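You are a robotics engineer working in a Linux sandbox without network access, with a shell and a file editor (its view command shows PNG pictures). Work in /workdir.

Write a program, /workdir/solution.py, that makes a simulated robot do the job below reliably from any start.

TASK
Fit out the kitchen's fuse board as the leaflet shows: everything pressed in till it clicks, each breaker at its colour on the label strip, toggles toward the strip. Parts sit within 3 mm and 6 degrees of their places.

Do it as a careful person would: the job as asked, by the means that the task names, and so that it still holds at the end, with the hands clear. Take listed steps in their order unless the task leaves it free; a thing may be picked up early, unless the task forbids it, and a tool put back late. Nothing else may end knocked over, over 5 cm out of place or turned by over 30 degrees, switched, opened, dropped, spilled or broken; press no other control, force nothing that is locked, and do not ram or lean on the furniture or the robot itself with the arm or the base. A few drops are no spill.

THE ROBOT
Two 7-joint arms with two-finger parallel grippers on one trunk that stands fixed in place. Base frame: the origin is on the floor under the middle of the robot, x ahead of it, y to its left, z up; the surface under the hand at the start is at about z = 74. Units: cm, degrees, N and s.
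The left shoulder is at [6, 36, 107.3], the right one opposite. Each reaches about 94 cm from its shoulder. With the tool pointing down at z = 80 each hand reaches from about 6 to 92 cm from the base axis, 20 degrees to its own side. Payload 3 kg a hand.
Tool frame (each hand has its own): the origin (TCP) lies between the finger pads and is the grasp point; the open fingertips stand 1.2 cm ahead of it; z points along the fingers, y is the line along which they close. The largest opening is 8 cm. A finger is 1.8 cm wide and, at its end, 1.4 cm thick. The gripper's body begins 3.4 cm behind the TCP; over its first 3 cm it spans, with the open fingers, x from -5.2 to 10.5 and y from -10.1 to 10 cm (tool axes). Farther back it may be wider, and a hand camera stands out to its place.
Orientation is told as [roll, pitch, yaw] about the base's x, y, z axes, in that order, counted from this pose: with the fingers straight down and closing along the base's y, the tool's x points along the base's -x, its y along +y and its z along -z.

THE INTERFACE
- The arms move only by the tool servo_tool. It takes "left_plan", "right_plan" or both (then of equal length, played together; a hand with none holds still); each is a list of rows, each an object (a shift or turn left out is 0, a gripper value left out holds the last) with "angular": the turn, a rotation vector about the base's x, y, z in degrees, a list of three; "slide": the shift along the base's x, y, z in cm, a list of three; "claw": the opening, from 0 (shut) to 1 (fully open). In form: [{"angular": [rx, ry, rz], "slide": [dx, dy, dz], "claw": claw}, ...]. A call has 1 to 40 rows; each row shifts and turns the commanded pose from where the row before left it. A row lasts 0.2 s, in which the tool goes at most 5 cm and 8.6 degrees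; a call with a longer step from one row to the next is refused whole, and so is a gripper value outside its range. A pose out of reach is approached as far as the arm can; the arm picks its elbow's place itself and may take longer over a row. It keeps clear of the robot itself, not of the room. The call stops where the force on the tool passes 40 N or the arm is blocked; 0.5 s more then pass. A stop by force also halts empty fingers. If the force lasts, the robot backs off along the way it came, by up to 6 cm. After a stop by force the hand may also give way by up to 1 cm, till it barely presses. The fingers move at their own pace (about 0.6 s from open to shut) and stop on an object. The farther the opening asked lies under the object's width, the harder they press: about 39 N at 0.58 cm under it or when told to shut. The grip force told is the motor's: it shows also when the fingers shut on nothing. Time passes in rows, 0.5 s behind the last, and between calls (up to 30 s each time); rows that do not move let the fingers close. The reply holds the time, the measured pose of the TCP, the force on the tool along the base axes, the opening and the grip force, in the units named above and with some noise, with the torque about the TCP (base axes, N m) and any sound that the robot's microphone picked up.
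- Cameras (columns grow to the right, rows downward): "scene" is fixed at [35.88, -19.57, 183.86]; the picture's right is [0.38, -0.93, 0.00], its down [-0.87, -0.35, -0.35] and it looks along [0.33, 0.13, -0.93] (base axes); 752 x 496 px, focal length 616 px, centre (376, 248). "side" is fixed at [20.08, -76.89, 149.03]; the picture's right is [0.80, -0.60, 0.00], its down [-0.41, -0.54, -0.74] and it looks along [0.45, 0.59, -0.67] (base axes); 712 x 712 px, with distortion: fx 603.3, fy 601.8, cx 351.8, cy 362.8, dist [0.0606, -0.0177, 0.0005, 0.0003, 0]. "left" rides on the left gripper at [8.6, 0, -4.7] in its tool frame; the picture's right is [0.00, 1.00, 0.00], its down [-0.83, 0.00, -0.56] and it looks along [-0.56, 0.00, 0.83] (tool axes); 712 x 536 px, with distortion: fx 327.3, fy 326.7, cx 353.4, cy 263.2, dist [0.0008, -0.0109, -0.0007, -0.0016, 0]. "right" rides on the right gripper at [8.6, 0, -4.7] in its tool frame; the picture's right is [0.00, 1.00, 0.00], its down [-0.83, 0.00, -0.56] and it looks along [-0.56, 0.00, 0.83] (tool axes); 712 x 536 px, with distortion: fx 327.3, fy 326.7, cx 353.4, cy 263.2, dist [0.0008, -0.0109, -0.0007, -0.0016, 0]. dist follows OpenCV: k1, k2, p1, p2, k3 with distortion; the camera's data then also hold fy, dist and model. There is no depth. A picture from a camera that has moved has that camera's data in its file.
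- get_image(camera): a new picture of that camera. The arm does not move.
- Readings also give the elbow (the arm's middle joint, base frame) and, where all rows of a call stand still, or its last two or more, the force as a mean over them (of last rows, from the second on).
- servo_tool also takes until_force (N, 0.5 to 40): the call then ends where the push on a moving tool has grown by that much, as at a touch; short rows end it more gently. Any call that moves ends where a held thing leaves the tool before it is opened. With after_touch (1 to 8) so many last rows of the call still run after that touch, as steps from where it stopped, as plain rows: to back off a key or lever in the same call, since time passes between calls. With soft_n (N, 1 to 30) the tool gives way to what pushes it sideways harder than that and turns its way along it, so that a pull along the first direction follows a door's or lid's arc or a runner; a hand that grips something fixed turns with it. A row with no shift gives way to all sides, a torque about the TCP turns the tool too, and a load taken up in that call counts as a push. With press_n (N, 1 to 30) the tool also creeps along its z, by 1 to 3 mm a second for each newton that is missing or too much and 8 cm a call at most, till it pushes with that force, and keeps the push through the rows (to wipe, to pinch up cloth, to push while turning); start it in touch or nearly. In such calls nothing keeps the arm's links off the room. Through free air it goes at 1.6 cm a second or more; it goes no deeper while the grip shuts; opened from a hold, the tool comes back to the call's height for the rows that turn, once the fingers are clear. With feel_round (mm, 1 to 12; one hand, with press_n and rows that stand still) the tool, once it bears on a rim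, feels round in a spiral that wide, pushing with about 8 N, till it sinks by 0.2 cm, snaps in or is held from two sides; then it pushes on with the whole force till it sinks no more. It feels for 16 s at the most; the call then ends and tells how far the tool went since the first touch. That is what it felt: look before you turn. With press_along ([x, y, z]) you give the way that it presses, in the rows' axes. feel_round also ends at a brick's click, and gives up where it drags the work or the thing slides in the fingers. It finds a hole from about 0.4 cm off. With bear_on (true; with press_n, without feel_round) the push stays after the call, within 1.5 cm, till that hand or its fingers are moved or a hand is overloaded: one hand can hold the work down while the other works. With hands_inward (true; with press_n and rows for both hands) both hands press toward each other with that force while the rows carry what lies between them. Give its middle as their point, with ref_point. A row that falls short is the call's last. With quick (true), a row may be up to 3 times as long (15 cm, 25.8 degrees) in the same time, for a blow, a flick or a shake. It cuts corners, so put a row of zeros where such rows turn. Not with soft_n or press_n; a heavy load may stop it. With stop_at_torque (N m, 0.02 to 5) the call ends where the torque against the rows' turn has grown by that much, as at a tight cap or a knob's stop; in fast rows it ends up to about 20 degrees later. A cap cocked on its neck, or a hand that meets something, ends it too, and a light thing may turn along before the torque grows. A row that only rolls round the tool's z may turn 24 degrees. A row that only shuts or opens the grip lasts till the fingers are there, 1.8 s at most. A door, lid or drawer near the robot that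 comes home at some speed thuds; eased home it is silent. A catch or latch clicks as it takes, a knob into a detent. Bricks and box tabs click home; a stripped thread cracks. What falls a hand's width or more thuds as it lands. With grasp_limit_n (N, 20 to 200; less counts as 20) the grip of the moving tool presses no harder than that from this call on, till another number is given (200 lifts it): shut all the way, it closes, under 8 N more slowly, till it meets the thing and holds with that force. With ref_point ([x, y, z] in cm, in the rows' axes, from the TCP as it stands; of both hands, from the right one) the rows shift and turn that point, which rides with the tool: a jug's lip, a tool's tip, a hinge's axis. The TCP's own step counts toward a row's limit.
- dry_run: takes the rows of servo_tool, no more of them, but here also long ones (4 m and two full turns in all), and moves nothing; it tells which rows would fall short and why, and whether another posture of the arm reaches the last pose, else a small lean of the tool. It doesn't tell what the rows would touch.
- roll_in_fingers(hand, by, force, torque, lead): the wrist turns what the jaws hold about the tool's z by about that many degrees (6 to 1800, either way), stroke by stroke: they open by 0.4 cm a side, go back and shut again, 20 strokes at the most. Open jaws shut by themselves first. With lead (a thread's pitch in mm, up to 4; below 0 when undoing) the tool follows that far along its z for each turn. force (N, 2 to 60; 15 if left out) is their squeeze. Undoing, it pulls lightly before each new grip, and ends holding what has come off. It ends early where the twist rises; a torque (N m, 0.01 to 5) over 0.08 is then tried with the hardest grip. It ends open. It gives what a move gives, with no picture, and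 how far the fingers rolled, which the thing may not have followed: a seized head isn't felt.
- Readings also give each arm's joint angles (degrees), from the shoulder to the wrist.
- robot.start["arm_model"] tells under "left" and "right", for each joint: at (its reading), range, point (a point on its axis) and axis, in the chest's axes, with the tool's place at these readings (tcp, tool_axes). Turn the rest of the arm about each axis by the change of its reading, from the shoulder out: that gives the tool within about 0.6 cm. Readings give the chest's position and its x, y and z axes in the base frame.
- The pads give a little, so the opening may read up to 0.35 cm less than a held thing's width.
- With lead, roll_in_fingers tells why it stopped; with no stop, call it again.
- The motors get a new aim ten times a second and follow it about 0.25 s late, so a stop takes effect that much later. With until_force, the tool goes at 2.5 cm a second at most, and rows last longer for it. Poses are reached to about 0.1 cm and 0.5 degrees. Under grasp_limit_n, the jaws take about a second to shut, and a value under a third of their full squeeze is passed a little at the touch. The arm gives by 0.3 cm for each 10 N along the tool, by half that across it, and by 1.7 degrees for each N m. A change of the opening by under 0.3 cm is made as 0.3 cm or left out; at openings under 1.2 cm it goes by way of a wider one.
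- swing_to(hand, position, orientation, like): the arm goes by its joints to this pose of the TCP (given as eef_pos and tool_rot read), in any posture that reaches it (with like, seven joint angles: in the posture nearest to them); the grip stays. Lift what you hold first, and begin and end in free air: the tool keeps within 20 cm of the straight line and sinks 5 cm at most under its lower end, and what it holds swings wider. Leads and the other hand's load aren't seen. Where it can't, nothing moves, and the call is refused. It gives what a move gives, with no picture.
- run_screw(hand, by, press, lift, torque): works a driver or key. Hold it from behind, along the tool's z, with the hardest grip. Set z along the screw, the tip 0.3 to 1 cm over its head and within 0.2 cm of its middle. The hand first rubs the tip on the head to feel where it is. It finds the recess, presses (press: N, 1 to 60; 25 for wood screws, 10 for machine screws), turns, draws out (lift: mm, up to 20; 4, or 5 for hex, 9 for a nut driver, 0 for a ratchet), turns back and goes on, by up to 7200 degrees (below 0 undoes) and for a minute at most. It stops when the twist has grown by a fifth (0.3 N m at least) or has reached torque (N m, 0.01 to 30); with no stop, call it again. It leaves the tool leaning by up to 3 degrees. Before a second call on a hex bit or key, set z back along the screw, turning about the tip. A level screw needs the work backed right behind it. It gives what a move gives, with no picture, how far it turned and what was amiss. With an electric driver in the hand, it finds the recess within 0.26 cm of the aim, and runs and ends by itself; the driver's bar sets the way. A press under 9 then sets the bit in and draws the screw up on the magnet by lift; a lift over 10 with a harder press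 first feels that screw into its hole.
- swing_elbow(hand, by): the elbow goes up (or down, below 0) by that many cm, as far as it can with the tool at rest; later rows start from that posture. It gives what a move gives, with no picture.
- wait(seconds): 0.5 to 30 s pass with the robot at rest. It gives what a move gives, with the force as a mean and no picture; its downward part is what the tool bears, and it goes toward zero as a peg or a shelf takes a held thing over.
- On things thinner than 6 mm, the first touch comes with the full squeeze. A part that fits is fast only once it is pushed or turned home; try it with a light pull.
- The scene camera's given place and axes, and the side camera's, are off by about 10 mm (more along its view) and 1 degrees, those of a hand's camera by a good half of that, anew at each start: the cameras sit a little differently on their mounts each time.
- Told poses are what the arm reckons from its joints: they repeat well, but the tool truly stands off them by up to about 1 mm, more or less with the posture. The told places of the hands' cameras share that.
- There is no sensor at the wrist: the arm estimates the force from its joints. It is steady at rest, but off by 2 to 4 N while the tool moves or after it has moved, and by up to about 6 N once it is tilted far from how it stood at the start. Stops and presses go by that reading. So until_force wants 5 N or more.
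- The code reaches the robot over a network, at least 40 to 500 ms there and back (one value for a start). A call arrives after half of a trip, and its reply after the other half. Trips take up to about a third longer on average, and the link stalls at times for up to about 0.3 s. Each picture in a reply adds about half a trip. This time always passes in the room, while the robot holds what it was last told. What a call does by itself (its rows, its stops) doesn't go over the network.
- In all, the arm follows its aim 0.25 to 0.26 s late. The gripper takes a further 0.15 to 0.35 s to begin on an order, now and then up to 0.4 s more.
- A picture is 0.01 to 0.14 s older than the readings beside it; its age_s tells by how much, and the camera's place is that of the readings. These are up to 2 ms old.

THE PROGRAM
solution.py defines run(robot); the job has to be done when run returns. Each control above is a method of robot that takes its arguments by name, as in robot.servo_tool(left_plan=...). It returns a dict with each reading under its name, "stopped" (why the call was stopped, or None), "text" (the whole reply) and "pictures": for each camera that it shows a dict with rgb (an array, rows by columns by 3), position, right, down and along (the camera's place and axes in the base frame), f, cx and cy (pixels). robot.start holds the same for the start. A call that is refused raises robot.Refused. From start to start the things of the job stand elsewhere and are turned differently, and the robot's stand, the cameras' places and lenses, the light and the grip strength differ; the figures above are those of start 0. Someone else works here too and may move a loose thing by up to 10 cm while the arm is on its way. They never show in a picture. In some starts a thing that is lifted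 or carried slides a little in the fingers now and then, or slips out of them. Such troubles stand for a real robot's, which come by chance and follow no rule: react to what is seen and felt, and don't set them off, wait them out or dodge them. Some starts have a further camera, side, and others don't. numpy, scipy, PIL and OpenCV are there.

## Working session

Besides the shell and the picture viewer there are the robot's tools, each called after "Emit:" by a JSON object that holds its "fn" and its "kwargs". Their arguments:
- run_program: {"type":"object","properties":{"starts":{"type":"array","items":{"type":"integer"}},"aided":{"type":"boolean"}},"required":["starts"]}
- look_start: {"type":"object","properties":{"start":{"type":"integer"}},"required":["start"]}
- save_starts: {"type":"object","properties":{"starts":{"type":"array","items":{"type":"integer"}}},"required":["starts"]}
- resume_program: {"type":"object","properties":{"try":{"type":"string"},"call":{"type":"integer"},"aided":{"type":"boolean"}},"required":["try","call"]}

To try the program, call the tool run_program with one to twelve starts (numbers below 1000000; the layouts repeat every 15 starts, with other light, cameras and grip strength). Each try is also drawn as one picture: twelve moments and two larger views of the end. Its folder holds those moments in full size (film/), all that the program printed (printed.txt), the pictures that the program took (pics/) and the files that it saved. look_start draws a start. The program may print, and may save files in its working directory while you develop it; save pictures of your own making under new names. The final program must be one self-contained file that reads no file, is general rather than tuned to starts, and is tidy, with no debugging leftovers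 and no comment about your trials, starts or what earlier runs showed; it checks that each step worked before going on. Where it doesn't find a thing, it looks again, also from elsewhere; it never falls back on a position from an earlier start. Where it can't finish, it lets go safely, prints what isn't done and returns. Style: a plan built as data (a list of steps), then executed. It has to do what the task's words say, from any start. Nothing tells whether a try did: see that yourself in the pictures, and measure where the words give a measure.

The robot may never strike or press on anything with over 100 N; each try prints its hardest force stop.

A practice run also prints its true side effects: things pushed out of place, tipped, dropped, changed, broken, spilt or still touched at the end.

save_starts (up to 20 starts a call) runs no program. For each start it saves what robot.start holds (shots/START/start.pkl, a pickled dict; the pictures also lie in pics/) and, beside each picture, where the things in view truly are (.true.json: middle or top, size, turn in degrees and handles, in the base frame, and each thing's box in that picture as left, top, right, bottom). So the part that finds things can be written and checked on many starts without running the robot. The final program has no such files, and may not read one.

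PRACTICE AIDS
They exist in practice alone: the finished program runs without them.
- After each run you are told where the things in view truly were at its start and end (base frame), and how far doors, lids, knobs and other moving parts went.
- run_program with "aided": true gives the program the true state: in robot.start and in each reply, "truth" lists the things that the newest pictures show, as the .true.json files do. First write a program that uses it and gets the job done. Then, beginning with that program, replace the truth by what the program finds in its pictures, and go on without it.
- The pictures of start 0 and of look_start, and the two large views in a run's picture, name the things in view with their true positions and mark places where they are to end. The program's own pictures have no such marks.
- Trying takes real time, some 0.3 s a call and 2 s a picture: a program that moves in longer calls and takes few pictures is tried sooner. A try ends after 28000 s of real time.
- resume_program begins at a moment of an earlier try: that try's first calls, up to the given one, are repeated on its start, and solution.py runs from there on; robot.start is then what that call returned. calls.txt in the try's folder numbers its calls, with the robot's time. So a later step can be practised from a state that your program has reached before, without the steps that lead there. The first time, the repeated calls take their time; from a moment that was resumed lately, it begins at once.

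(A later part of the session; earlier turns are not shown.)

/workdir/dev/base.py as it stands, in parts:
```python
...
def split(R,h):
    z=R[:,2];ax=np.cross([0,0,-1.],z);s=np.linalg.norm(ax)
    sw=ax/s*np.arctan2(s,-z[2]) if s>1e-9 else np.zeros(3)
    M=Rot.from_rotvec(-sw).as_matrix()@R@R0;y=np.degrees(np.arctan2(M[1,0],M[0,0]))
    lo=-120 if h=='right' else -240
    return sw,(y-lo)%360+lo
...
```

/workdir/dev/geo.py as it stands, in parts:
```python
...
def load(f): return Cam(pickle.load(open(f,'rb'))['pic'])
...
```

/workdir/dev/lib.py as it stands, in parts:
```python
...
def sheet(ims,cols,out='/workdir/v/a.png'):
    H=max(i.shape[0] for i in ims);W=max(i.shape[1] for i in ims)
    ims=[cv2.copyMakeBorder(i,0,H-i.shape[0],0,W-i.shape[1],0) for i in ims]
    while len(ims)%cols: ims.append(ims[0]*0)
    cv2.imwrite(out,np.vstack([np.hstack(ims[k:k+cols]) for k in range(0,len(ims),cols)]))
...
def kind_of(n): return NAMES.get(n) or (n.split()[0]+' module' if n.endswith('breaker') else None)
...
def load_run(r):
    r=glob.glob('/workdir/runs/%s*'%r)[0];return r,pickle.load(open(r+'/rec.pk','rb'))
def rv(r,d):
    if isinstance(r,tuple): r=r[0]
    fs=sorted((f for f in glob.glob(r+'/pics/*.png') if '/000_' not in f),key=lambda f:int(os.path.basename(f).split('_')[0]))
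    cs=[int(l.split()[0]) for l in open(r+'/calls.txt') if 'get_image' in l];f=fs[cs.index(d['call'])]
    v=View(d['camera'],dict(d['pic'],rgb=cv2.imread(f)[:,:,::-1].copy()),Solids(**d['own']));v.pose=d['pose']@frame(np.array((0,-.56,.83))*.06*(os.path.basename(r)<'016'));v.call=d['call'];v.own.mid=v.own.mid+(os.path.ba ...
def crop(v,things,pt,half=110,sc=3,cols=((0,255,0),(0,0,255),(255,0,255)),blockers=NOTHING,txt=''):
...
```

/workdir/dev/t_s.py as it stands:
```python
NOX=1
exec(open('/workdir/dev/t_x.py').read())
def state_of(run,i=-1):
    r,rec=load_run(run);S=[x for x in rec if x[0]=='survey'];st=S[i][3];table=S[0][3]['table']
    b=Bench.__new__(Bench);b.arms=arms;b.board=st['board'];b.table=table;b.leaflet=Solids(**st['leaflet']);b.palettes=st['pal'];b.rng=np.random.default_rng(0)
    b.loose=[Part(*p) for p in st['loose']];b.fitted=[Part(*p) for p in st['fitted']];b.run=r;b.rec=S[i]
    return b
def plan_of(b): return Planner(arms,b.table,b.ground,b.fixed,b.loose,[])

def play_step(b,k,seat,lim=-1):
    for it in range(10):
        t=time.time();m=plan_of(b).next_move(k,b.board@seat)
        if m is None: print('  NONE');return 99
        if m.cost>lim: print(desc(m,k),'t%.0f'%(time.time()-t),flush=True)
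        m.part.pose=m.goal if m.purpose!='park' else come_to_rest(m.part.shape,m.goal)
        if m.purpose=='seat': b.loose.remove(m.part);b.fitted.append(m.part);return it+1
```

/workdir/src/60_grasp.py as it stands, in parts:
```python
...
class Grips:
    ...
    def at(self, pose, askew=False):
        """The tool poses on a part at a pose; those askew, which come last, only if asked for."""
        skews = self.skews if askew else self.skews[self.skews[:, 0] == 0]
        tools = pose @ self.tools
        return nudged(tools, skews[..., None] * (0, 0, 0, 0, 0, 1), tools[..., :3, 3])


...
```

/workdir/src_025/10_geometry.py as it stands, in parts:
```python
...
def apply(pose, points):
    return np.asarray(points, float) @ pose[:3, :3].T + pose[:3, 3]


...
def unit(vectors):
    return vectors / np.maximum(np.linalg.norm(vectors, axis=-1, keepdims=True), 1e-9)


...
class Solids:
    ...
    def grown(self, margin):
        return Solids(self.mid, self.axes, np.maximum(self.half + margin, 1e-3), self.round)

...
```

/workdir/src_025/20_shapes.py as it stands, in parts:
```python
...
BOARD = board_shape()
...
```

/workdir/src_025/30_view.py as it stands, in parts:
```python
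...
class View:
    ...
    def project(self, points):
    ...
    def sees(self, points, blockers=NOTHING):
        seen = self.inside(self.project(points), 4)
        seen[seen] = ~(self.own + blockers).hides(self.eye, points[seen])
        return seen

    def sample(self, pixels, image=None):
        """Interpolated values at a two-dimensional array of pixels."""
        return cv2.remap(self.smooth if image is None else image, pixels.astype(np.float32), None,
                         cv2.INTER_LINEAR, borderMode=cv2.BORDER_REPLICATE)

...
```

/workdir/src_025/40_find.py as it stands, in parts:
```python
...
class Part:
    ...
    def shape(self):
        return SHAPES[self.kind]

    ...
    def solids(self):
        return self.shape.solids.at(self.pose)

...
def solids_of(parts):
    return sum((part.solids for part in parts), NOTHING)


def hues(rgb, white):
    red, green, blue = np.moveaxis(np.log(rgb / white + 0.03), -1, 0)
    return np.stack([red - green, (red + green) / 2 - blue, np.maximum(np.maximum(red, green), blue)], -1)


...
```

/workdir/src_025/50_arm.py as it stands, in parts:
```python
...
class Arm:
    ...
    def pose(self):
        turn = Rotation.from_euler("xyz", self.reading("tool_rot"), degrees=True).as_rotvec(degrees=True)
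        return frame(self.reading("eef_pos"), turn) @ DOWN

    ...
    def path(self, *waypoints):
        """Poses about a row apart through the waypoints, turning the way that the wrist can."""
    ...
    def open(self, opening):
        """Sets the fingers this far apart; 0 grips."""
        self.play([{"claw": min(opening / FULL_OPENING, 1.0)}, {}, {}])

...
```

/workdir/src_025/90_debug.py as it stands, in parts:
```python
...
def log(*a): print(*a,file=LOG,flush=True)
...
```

```bash
cd /workdir && export OMP_NUM_THREADS=1 && grep "^parts" runs/025_start76/log.txt | head -1 | cut -c1-700; cat > dev/t_cap.py <<'E'
exec(open('/workdir/dev/t_s.py').read())
# hue of each module's cap (true kind), per start and camera
rows=[]
for run in sorted(f for a in sys.argv[1:] for f in glob.glob('/workdir/runs/%s*/rec.pk'%a)):
    r=run[:-7];R=pickle.load(open(run,'rb'));S=[x for x in R if x[0]=='survey'][0];st=S[3]
    parts=[Part(*p) for p in st['loose']];al=solids_of(parts)+BOARD.solids.at(st['board']);V=[rv(r,d) for d in S[1]][:14];T=[t for v in V for t in v.truth];o=[]
    for p in parts:
        if p.kind.split()[0] in('blue','purple') and p.sort=='module':
            k0=[kind_of(t['name']) for t in T if np.linalg.norm(t['centre']-p.centre)<1] or ['?']
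            m=p.shape.skin_materials==p.shape.materials[0];pts=apply(p.pose,p.shape.skin[m,0]);nr=unit(p.shape.skin[m,1]@p.pose[:3,:3].T);H=[]
            for v in V:
                k=v.sees(pts,al.grown(-.04))&((nr*unit(v.eye-pts)).sum(1)>.3)&(np.linalg.norm(v.eye-pts,axis=1)<42)
                if k.sum()>8: H.append(hues(v.sample(v.project(pts[k])[None])[0],st['pal'][v.camera][0]))
            H=np.concatenate(H);o.append('%s%s'%(k0[0][:3],np.median(H,0).round(2)))
    print(r[14:],*sorted(o))
E
python3 dev/t_cap.py 024 025; python3 - <<'E'
exec(open('/workdir/dev/lib.py').read())
import glob
fs=sorted(glob.glob('/workdir/runs/025_start76/pics/*.png'),key=lambda f:int(os.path.basename(f).split('_')[0]))
fs=[f for f in fs if '/000_' not in f and ('left' in f or 'right' in f)]
sheet([cv2.imread(fs[i])[::-1,::-1] for i in (1,8)],2)
E
```

```text
parts t56 missing [] greb(88.7,-43.1,17 q0.48) blub(79.3,8.5,-8 q0.45) blub(84.0,18.1,27 q0.43) redu(71.5,2.2,-0 q0.62) puru(63.9,-44.9,5 q0.65) bluu(64.6,-53.4,2 q0.45) orau(74.6,-47.5,5 q0.57) greu(74.4,18.1,-26 q0.66) puru(63.0,13.0,-1 q0.41) orau(84.8,1.9,-3 q0.52) greu(69.0,-36.2,-3 q0.54) grom(89.7,-56.7,51 q0.78) grom(72.0,-64.5,88 q0.67) grom(81.8,25.0,-73 q0.60) blau(76.9,-41.7,-16 q0.65) blau(64.0,8.3,5 q0.56) whiu(76.4,-53.7,30 q0.69) whiu(70.2,31.8,10 q0.66) puru(63.9,18.3,23 q0.28)
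024_start17 blu[-0.23 -0.55 -0.58] pur[ 0.3  -0.34 -0.64] pur[ 0.32 -0.34 -0.85] pur[ 0.32 -0.37 -0.64]
024_start44 blu[-0.29 -0.61 -0.71] pur[ 0.3  -0.36 -0.7 ] pur[ 0.31 -0.38 -0.52] pur[ 0.31 -0.39 -0.56]
024_start59 blu[-0.27 -0.59 -0.87] pur[ 0.32 -0.31 -0.88] pur[ 0.32 -0.34 -0.57] pur[ 0.33 -0.35 -0.71]
024_start64 blu[-0.28 -0.62 -0.59] pur[ 0.29 -0.41 -0.46] pur[ 0.31 -0.42 -0.64] pur[ 0.33 -0.43 -0.68]
024_start65 blu[-0.25 -0.58 -0.67] pur[ 0.28 -0.36 -0.81] pur[ 0.3  -0.35 -0.76] pur[ 0.35 -0.39 -0.7 ]
024_start69 blu[-0.21 -0.5  -0.45] pur[ 0.29 -0.31 -0.66] pur[ 0.31 -0.28 -0.59] pur[ 0.31 -0.31 -0.63]
024_start70 blu[-0.31 -0.66 -0.54] pur[ 0.32 -0.4  -0.72] pur[ 0.32 -0.41 -0.48] pur[ 0.33 -0.39 -0.45]
024_start71 blu[-0.26 -0.6  -0.37] pur[ 0.27 -0.37 -0.4 ] pur[ 0.29 -0.33 -0.68] pur[ 0.3  -0.39 -0.47]
024_start72 blu[-0.25 -0.57 -0.6 ] pur[ 0.27 -0.36 -0.66] pur[ 0.28 -0.36 -0.35] pur[ 0.29 -0.4  -0.6 ]
024_start75 blu[-0.25 -0.61 -0.45] pur[ 0.31 -0.42 -0.52] pur[ 0.34 -0.38 -0.63] pur[ 0.34 -0.38 -0.81]
025_start77 blu[-0.28 -0.61 -0.52] pur[ 0.27 -0.39 -0.56] pur[ 0.27 -0.4  -0.55] pur[ 0.31 -0.41 -0.75]
025_start78 blu[-0.25 -0.59 -0.32] pur[ 0.29 -0.37 -0.35] pur[ 0.29 -0.39 -0.76] pur[ 0.3  -0.36 -0.73]
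025_start79 blu[-0.22 -0.57 -0.63] pur[ 0.29 -0.39 -0.54] pur[ 0.29 -0.4  -0.61] pur[ 0.29 -0.4  -0.73]
025_start80 blu[-0.25 -0.57 -0.68] pur[ 0.28 -0.36 -0.77] pur[ 0.28 -0.39 -0.77] pur[ 0.3 -0.4 -0.8]
025_start81 blu[-0.27 -0.61 -0.67] pur[ 0.27 -0.35 -0.69] pur[ 0.32 -0.37 -0.52] pur[ 0.32 -0.38 -0.58]
025_start82 blu[-0.26 -0.62 -0.37] pur[ 0.29 -0.4  -0.32] pur[ 0.3  -0.37 -0.63] pur[ 0.3  -0.39 -0.73]
025_start83 blu[-0.24 -0.59 -0.61] pur[ 0.3  -0.35 -0.76] pur[ 0.31 -0.37 -0.68] pur[ 0.35 -0.35 -0.75]
```

View /workdir/v/a.png

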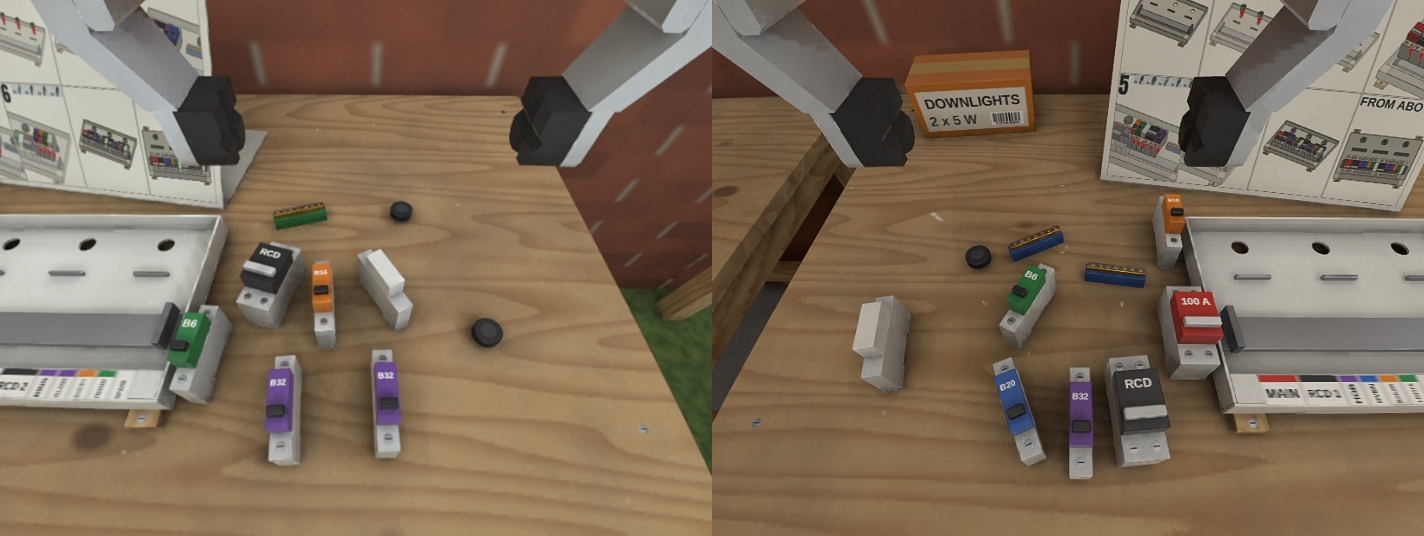

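```bash
cd /workdir && export OMP_NUM_THREADS=1 && cat > dev/t_tray.py <<'E'
exec(open('/workdir/dev/t_s.py').read())
ims=[]
for a in sys.argv[1:]:
    run,kind=a.split(':');r,R=load_run(run);L=open(r+'/log.txt').read().split('\n')
    i=next(i for i,l in enumerate(L) if 'LETGO '+kind in l);c=int(L[i-1].split()[0][1:])
    S=[x for x in R if x[0]=='survey'];j=next(j for j,x in enumerate(S) if x[1][0]['call']>c);print(a,'survey',j,L[i],[l[:60] for l in L[i:] if l.startswith('parts')][0])
    v=rv(r,S[j][1][4]);ims.append(crop(v,[],S[j][3]['board'][:3,3],half=215,sc=1,txt=a[4:])[60:380])
sheet(ims,3)
E
python3 dev/t_tray.py 025_start77:white 025_start78:white 025_start80:white 025_start81:white 025_start83:white 025_start79:red 025_start77:grommet 025_start77:blue 025_start79:green
```

```text
025_start77:white survey 23   LETGO white module [ 71.94 -21.55  91.05] parts t221 missing ['white module'] orau(74.4,31.4,30 q0.49)
025_start78:white survey 6   LETGO white module [ 73.65 -31.49  91.09] parts t184 missing ['black module'] orau(75.9,12.6,-15 q0.64
025_start80:white survey 9   LETGO white module [ 74.25 -34.53  91.07] parts t83 missing [] puru(64.5,12.4,-6 q0.62) puru(62.8,-52.
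025_start81:white survey 12   LETGO white module [ 71.51 -18.16  91.12] parts t322 missing ['green module', 'white module'] puru(64.
025_start83:white survey 21   LETGO white module [ 71.74 -27.77  91.07] parts t125 missing ['white module'] puru(72.1,-59.9,28 q0.61
025_start79:red survey 6   LETGO red module [72.17 -1.76 88.99] parts t161 missing ['red module'] puru(59.4,-46.3,13 q0.55) 
025_start77:grommet survey 1   LETGO grommet [ 64.67 -13.07  85.14] parts t126 missing ['grommet'] greb(90.6,-39.8,-23 q0.46) bl
025_start77:blue survey 17   LETGO blue bar [ 65.99 -15.22  85.05] parts t48 missing [] redu(73.6,4.5,3 q0.46) puru(64.3,-49.3,
025_start79:green survey 2   LETGO green bar [ 77.83 -23.47  85.14] parts t40 missing [] blub(85.1,22.7,26 q0.47) blub(82.2,8.8,
```

View /workdir/v/a.png

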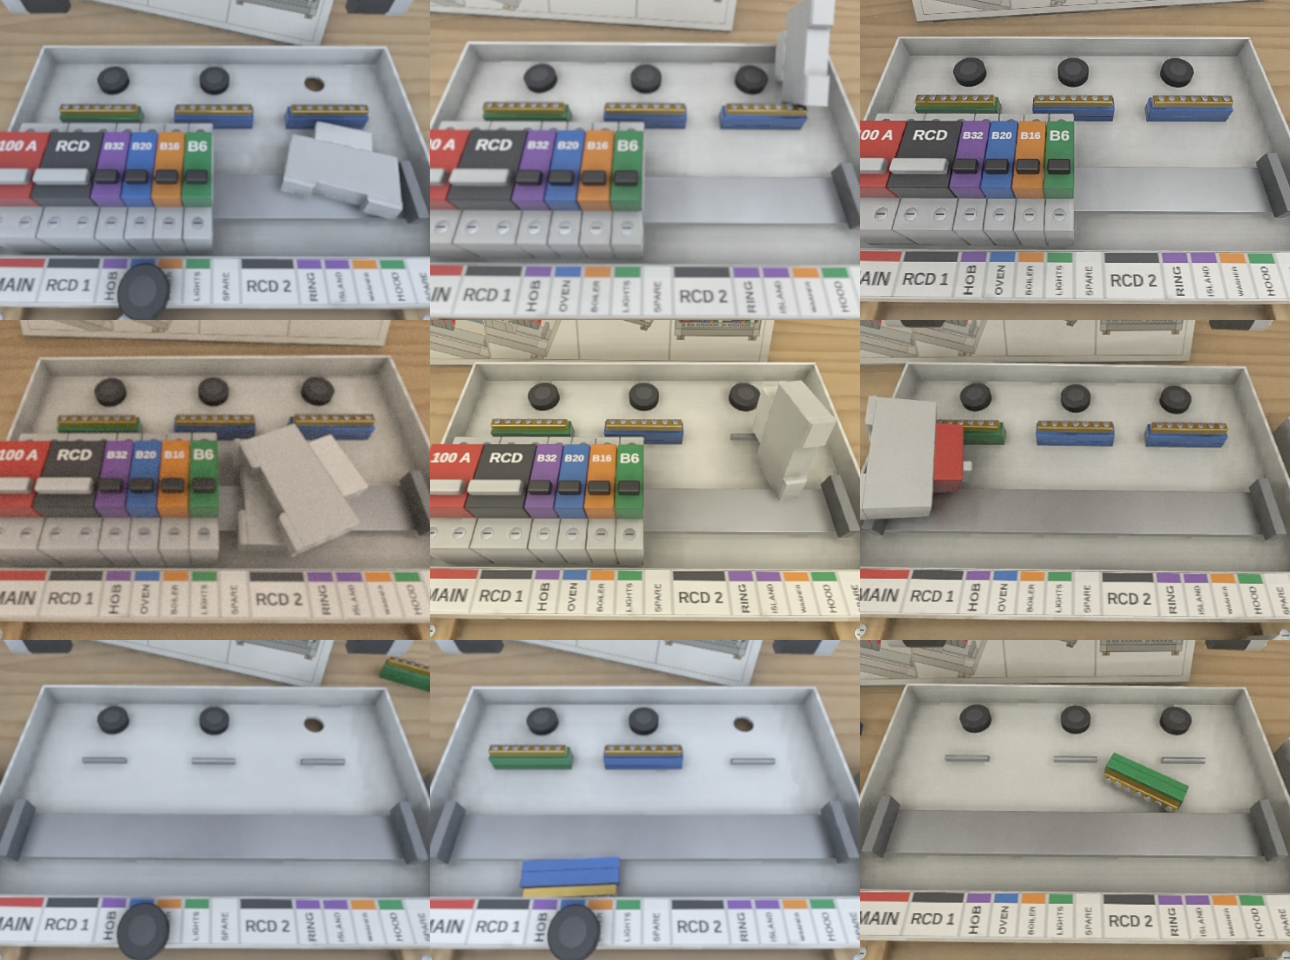

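```bash
cd /workdir; ls; wc -l src/*; cat build.sh; free -m; cat src/10_geometry.py src/20_shapes.py
```

```text
build.sh
dev
pics
runs
shots
solution.py
src
src_020
src_025
start0
v
  133 src/10_geometry.py
  155 src/20_shapes.py
  169 src/30_view.py
  311 src/40_find.py
  192 src/50_arm.py
  280 src/60_grasp.py
  241 src/70_bench.py
  202 src/80_job.py
   86 src/90_debug.py
 1769 total
#!/bin/bash
cd /workdir
if [ "$1" = final ]; then cat src/[0-8]*.py > solution.py; else cat src/[0-9]*.py > solution.py; fi
python3 -m pyflakes solution.py 2>/dev/null | head; python3 -c "import ast;ast.parse(open('solution.py').read())"; wc -l solution.py
               total        used        free      shared  buff/cache   available
Mem:            3984         378        3281          13         568        3606
Swap:              0           0           0
import itertools
from contextlib import suppress
from dataclasses import dataclass, replace

import cv2
import numpy as np
from scipy import ndimage
from scipy.spatial.transform import Rotation

# ---------------------------------------------------------------- geometry

TABLE_Z = 74.0
UP = np.array([0.0, 0.0, 1.0])
CORNERS = np.array(list(itertools.product((-1.0, 1.0), repeat=3)))


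def frame(shift=(0, 0, 0), turn=(0, 0, 0)):
    """A 4x4 pose (or a stack of them) from a shift and a rotation vector in degrees."""
    shift, turn = np.broadcast_arrays(np.asarray(shift, float), np.asarray(turn, float))
    pose = np.tile(np.eye(4), shift.shape[:-1] + (1, 1))
    pose[..., :3, :3] = Rotation.from_rotvec(np.radians(turn).reshape(-1, 3)).as_matrix().reshape(turn.shape + (3,))
    pose[..., :3, 3] = shift
    return pose


def flat(x, y, yaw=0.0, z=TABLE_Z):
    return frame((x, y, z), (0, 0, yaw))


def apply(pose, points):
    return np.asarray(points, float) @ pose[:3, :3].T + pose[:3, 3]


def nudged(pose, change, pivot=None):
    """The pose shifted by change[:3] and turned by change[3:] about a point, in base axes."""
    pivot = pose[:3, 3] if pivot is None else pivot
    change = np.asarray(change, float)
    return frame(pivot + change[..., :3], change[..., 3:]) @ frame(-pivot) @ pose


def raised(pose, height):
    return frame(height * UP) @ pose


def turn_between(start, end):
    return np.degrees(Rotation.from_matrix(end[:3, :3] @ start[:3, :3].T).as_rotvec())


def yaw_of(pose):
    return np.degrees(np.arctan2(pose[1, 0] - pose[0, 1], pose[0, 0] + pose[1, 1]))


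def unit(vectors):
    return vectors / np.maximum(np.linalg.norm(vectors, axis=-1, keepdims=True), 1e-9)


@dataclass
class Solids:
    """Oriented boxes; one marked round is the cylinder inside its box."""
    mid: np.ndarray
    axes: np.ndarray
    half: np.ndarray
    round: np.ndarray

    @staticmethod
    def of(spans, round_ones=False):
        """From rows of (x0, x1, y0, y1, z0, z1)."""
        spans = np.array(spans, float).reshape(-1, 3, 2)
        return Solids(spans.mean(2), np.tile(np.eye(3), (len(spans), 1, 1)),
                      abs(spans[..., 1] - spans[..., 0]) / 2, np.full(len(spans), round_ones))

    def __add__(self, other):
        return Solids(*(np.concatenate(pair) for pair in zip(vars(self).values(), vars(other).values())))

    def __len__(self):
        return len(self.mid)

    def __getitem__(self, which):
        return Solids(*(values[which] for values in vars(self).values()))

    def at(self, poses):
        """The solids at a pose, or a copy of them at each of a stack of poses."""
        poses = poses.reshape(-1, 1, 4, 4)
        turns = poses[..., :3, :3]
        mid = (turns @ self.mid[..., None])[..., 0] + poses[..., :3, 3]
        return Solids(mid.reshape(-1, 3), (turns @ self.axes).reshape(-1, 3, 3),
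                      np.tile(self.half, (len(poses), 1)), np.tile(self.round, len(poses)))

    def grown(self, margin):
        return Solids(self.mid, self.axes, np.maximum(self.half + margin, 1e-3), self.round)

    def corners(self):
        return (self.mid[:, None] + (CORNERS * self.half[:, None]) @ self.axes.transpose(0, 2, 1)).reshape(-1, 3)

    def contains(self, points):
        local = (points[None] - self.mid[:, None]) @ self.axes / self.half[:, None]
        outside_round = self.round[:, None] & (np.hypot(local[..., 0], local[..., 1]) > 1)
        return ((abs(local) < 1).all(2) & ~outside_round).any(0)

    def entry(self, origin, rays):
        """For each solid and ray, the multiple of the ray at which it enters (inf if it misses)."""
        start = (origin - self.mid)[:, None] @ self.axes
        along = rays @ self.axes + 1e-9
        middle, spread = -start / along, self.half[:, None] / abs(along)
        near, far = (middle - spread).max(2), (middle + spread).min(2)
        for i in np.flatnonzero(self.round):
            p, d = start[i, 0, :2], along[i, :, :2]
            a, b = (d * d).sum(1), d @ p
            root = np.sqrt(np.maximum(b * b - a * (p @ p - self.half[i, 0] ** 2), 0))
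            near[i], far[i] = np.maximum(near[i], (-b - root) / a), np.minimum(far[i], (root - b) / a)
        return np.where((near < far) & (far > 0), near, np.inf)

    def hides(self, origin, points):
        return (self.entry(origin, points - origin) < 1).any(0)

    def gaps(self, other, enough):
        """Each box's clearance from the other boxes by separating axes (below 0: overlap), at most `enough`."""
        if len(self) > 2000:
            return np.concatenate([self[first:first + 2000].gaps(other, enough) for first in range(0, len(self), 2000)])
        extent = [(abs(s.axes) * s.half[:, None]).sum(2) for s in (self, other)]
        offset = other.mid[None] - self.mid[:, None]
        i, j = np.nonzero((abs(offset) < extent[0][:, None] + extent[1][None] + enough).all(2))
        a, b = self.axes[i].transpose(0, 2, 1), other.axes[j].transpose(0, 2, 1)
        lines = unit(np.concatenate([a, b, np.cross(a[:, :, None], b[:, None]).reshape(-1, 9, 3)], 1))
        reach = sum((abs(lines @ s.axes[k]) * s.half[k][:, None]).sum(2) for s, k in ((self, i), (other, j)))
        apart = abs((lines * offset[i, j][:, None]).sum(2)) - reach
        gaps = np.full(len(self), float(enough))
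        np.minimum.at(gaps, i, np.where(abs(lines).sum(2) > 0.5, apart, -np.inf).max(1))
        return gaps


NOTHING = Solids.of([])

# ------------------------------------------------------------------ shapes
# Every shape has x toward the back of the board, y to the left and z up, as it is when fitted.

MATERIALS = ("wood", "grey", "black", "red", "orange", "green", "blue", "purple", "brass")
PITCH = 1.8
RAIL_X, RIB_X, HOLE_X, STRIP_X = -3.5, 3.6, 8.2, -8.65
FLOOR, RIM = 1.55, 4.0


def line(start, end, facing=(0, 0, 0), also_facing=(0, 0, 0), count=None):
    """Outline samples, as rows of point, tangent and two directions that the eye must lie toward."""
    start, end = np.array(start, float), np.array(end, float)
    count = count or round(np.clip(np.linalg.norm(end - start) / 0.2, 2, 10))
    points = start + (end - start) * (np.arange(count)[:, None] + 0.5) / count
    return np.stack(np.broadcast_arrays(points, unit(end - start), facing, also_facing), 1)


def circle(centre, radius, outward=0, upward=0, count=32):
    angle = np.arange(count) * 2 * np.pi / count
    out = np.c_[np.cos(angle), np.sin(angle), np.zeros(count)]
    return np.stack(np.broadcast_arrays(np.add(centre, radius * out), np.cross(UP, out), outward * out, upward * UP), 1)


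def flanks(radius, bottom, top):
    """The upright lines that bound a cylinder, for each side that it can be seen from."""
    out = circle(0, 1, count=24)[:, 0]
    return [line(radius * unit(a + b) + bottom * UP, radius * unit(a + b) + top * UP, side * a, -side * b, 4)
            for a, b in zip(out, np.roll(out, 1, 0)) for side in (1, -1)]


def edges_of(mid, half):
    return [line(mid + a * half, mid + b * half)
            for a, b in itertools.combinations(CORNERS, 2) if (a != b).sum() == 1]


def skin_of(mid, half, is_round, spacing):
    """Surface samples, as rows of point and of normal times area."""
    rows = []
    for axis, side in itertools.product([2] if is_round else range(3), (-1, 1)):
        counts = np.maximum(1, np.round(2 * half / spacing)).astype(int)
        counts[axis] = 1
        grid = (2 * np.indices(counts).reshape(3, -1).T + 1) / counts - 1
        grid[:, axis] = side
        area = 4 * half.prod() / half[axis] / len(grid)
        rows += [(mid + g * half, side * area * np.eye(3)[axis])
                 for g in grid if not is_round or np.hypot(*g[:2]) < 1]
    if is_round:
        count = round(2 * np.pi * half[0] / spacing)
        rows += [(point, out * 4 * np.pi * half[0] * half[2] / count)
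                 for point, _, out, _ in circle(mid, half[0], 1, count=count)]
    return np.array(rows)


class Shape:
    """Solids with a material each. The thing is told by the first material, whose middle is its anchor."""

    def __init__(self, blocks, outline=None, marks=(), round_ones=False, spacing=0.75):
        self.solids = Solids.of([block[1:] for block in blocks], round_ones)
        self.materials = np.array([MATERIALS.index(block[0]) for block in blocks])
        self.core, corners = self.solids.grown(-0.04), self.solids.corners()
        self.centre = (corners.min(0) + corners.max(0)) / 2
        each = list(zip(self.solids.mid, self.solids.half, self.solids.round))
        edges = np.concatenate(outline or [edge for mid, half, _ in each for edge in edges_of(mid, half)])
        self.outline = np.concatenate([edges, *marks])
        skins = [skin_of(*solid, np.minimum(spacing, 1.5 * np.median(solid[1]))) for solid in each]
        skins = [s[~self.solids.contains(s[:, 0] + 0.05 * unit(s[:, 1]))] for s in skins]
        self.skin = np.concatenate(skins)
        self.hull = np.r_[self.skin[::2, 0], edges[::2, 0]]
        self.skin_materials = np.repeat(self.materials, [len(s) for s in skins])
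        self.anchor = self.skin[self.skin_materials == self.materials[0], 0].mean(0)
        self.skin[self.skin_materials == MATERIALS.index("brass"), 1] *= (0.3, 0.3, 0)  # its top looks much like wood


def module_shape(colour, units):
    side = units * PITCH / 2 - 0.05
    blocks = [("grey" if colour == "white" else colour, -2.23, 2.23, -side, side, 4.62, 6.6),
              ("grey", -4.07, 4.07, -side, side, 0.42, 4.62),
              ("grey", -4.07, -1.8, -side, side, 0, 0.42),
              ("grey", 1.8, 4.07, -side, side, 0, 0.42)]
    if colour != "white":
        blocks.append(("grey" if units > 1 else "black", -1.48, -0.74, 0.25 - side, side - 0.25, 6.6, 7.27))
    shape = Shape(blocks)
    shape.outline[:, 0, 2] = shape.outline[:, 0, 2].clip(0.13)  # its feet are rounded
    return shape


def bar_shape(colour):
    screws = [circle((0, 0.9 * i, 2.72), 0.24, count=8) for i in range(-3, 4)]
    return Shape([(colour, -0.69, 0.69, -3.47, 3.47, 0, 1.87), ("brass", -0.37, 0.37, -3.26, 3.26, 1.87, 2.5)],
                 marks=screws, spacing=(0.35, 0.8, 0.6))


def grommet_shape():
    outline = [circle(1.65 * UP, 1.48, -side, side, 48) for side in (1, -1)]
    outline += [circle(0.7 * UP, 1.47, side, side, 48) for side in (1, -1)]
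    outline += [circle(0.08 * UP, 0.95, 1), circle(0.08 * UP, 0.95, -1, -1)]
    marks = [circle(1.76 * UP, 0.79, count=16), *flanks(1.48, 0.8, 1.55), *flanks(0.95, 0.1, 0.7)]
    return Shape([("black", -1.48, 1.48, -1.48, 1.48, 0.7, 1.65), ("black", -0.95, 0.95, -0.95, 0.95, 0, 0.7)],
                 outline, marks, round_ones=True, spacing=0.45)


def board_shape():
    blocks = [("grey", -11, 11, -17, 17, 1.16, FLOOR),
              ("grey", -11, -8.36, -17, 17, FLOOR, RIM + 0.1),
              ("grey", 10.75, 11, -17, 17, FLOOR, RIM),
              ("grey", RAIL_X - 1.75, RAIL_X + 1.75, -14.46, 14.46, FLOOR, 2.3)]
    outline = []
    for s in (-1, 1):
        blocks += [("grey", -11, 11, s * 16.75, s * 17, FLOOR, RIM),
                   ("grey", RAIL_X - 2.2, RAIL_X + 2.2, s * 14.46, s * 15.24, FLOOR, RIM + 0.05),
                   ("wood", -12.5, 12.5, s * 13, s * 16, 0, 1.16)]
        for height, facing in ((RIM, -s), (1.16, s)):
            outline += [line((s * 11, -17, height), (s * 11, 17, height), (facing, 0, 0), count=42),
                        line((-11, s * 17, height), (11, s * 17, height), (0, facing, 0), count=37)]
        outline += [line((RAIL_X + s * 1.71, -14, 2.3), (RAIL_X + s * 1.71, 14, 2.3), (-s, 0, 0), count=35),
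                    line((STRIP_X + s * 0.285, -14.4, RIM + 0.1), (STRIP_X + s * 0.285, 14.4, RIM + 0.1), count=32)]
    for y in (-10, 0, 10):
        blocks.append(("grey", RIB_X - 0.2, RIB_X + 0.2, y - 2, y + 2, FLOOR, 2.15))
        outline.append(circle((HOLE_X, y, FLOOR), 1.0, 1))
        outline += [line((RIB_X - 0.15, y + s * 2.02, 1.95), (RIB_X + 0.15, y + s * 2.02, 1.95), count=3) for s in (-1, 1)]
    shape = Shape(blocks, outline, spacing=3.0)
    shape.outline[:, 0, 2] -= 0.06  # its edges are rounded
    shape.core.mid = shape.core.mid - 0.06 * UP
    return shape


def hand_at(tools, opening, closing_to=None):
    """The hand's solids at each tool pose. With closing_to, the fingers also fill their way to that opening."""
    hands = HAND.at(tools)
    closing_to = opening if closing_to is None else closing_to
    middle, travel = (np.broadcast_to(a, tools.shape[:-2]).ravel() for a in (opening + closing_to, opening - closing_to))
    hands.mid += hands.axes[..., 1] * np.outer(middle / 4, FINGER_SIDES).reshape(-1, 1)
    hands.half[:, 1] += np.outer(travel / 4, abs(FINGER_SIDES)).ravel()
    return hands


# In the tool frame: three pieces of each shut finger, then the body, its upper part, the camera and the wrist.
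HAND = Solids.of([(-x, x, side * inner, side * outer, z0, z1) for x, inner, outer, z0, z1 in
                  ((0.9, 0, 1.4, -0.9, 1.2), (1.0, 0.8, 2.0, -2.1, -0.9), (1.05, 0.6, 2.7, -3.4, -2.1)) for side in (-1, 1)]
                 + [(-2.2, 2.2, -10.1, 10.1, -6.4, -3.4), (-2.6, 2.6, -10.3, 10.3, -10.5, -5.6),
                    (-5.2, 10.8, -1.7, 1.7, -10.5, -5.0), (-4.8, 4.8, -4.8, 4.8, -26, -9.5)])
FINGER_SIDES = np.sign(HAND.mid[:, 1])
MODULE_UNITS = {"red": 2, "black": 2, "purple": 1, "blue": 1, "orange": 1, "green": 1, "white": 1}
SHAPES = {f"{colour} module": module_shape(colour, units) for colour, units in MODULE_UNITS.items()}
SHAPES.update({f"{colour} bar": bar_shape(colour) for colour in ("green", "blue")})
SHAPES["grommet"] = grommet_shape()
BOARD = board_shape()
# What looks unlike the rest of the tray: its label strip, its end stops and its holes.
BOARD_MARKINGS = (Solids.of([(-11, -8.36, -15, 15, RIM, RIM + 0.1)]
                            + [(RAIL_X - 2.2, RAIL_X + 2.2, s * 14.46, s * 15.24, FLOOR, RIM) for s in (-1, 1)])
                  + Solids.of([(HOLE_X - 1, HOLE_X + 1, y - 1, y + 1, 1.16, FLOOR) for y in (-10, 0, 10)], True)).grown(0.15)
LEAFLET = Shape([("grey", 0, 0.3, -20.2, 20.2, 0, 31.5)], spacing=2.0)
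LEAFLET_FOOT = Solids.of([(0.5, 20, -20.2, 20.2, 0, 0.5)])
LEAFLET_LEAN = frame(turn=(0, 28, 0))
```

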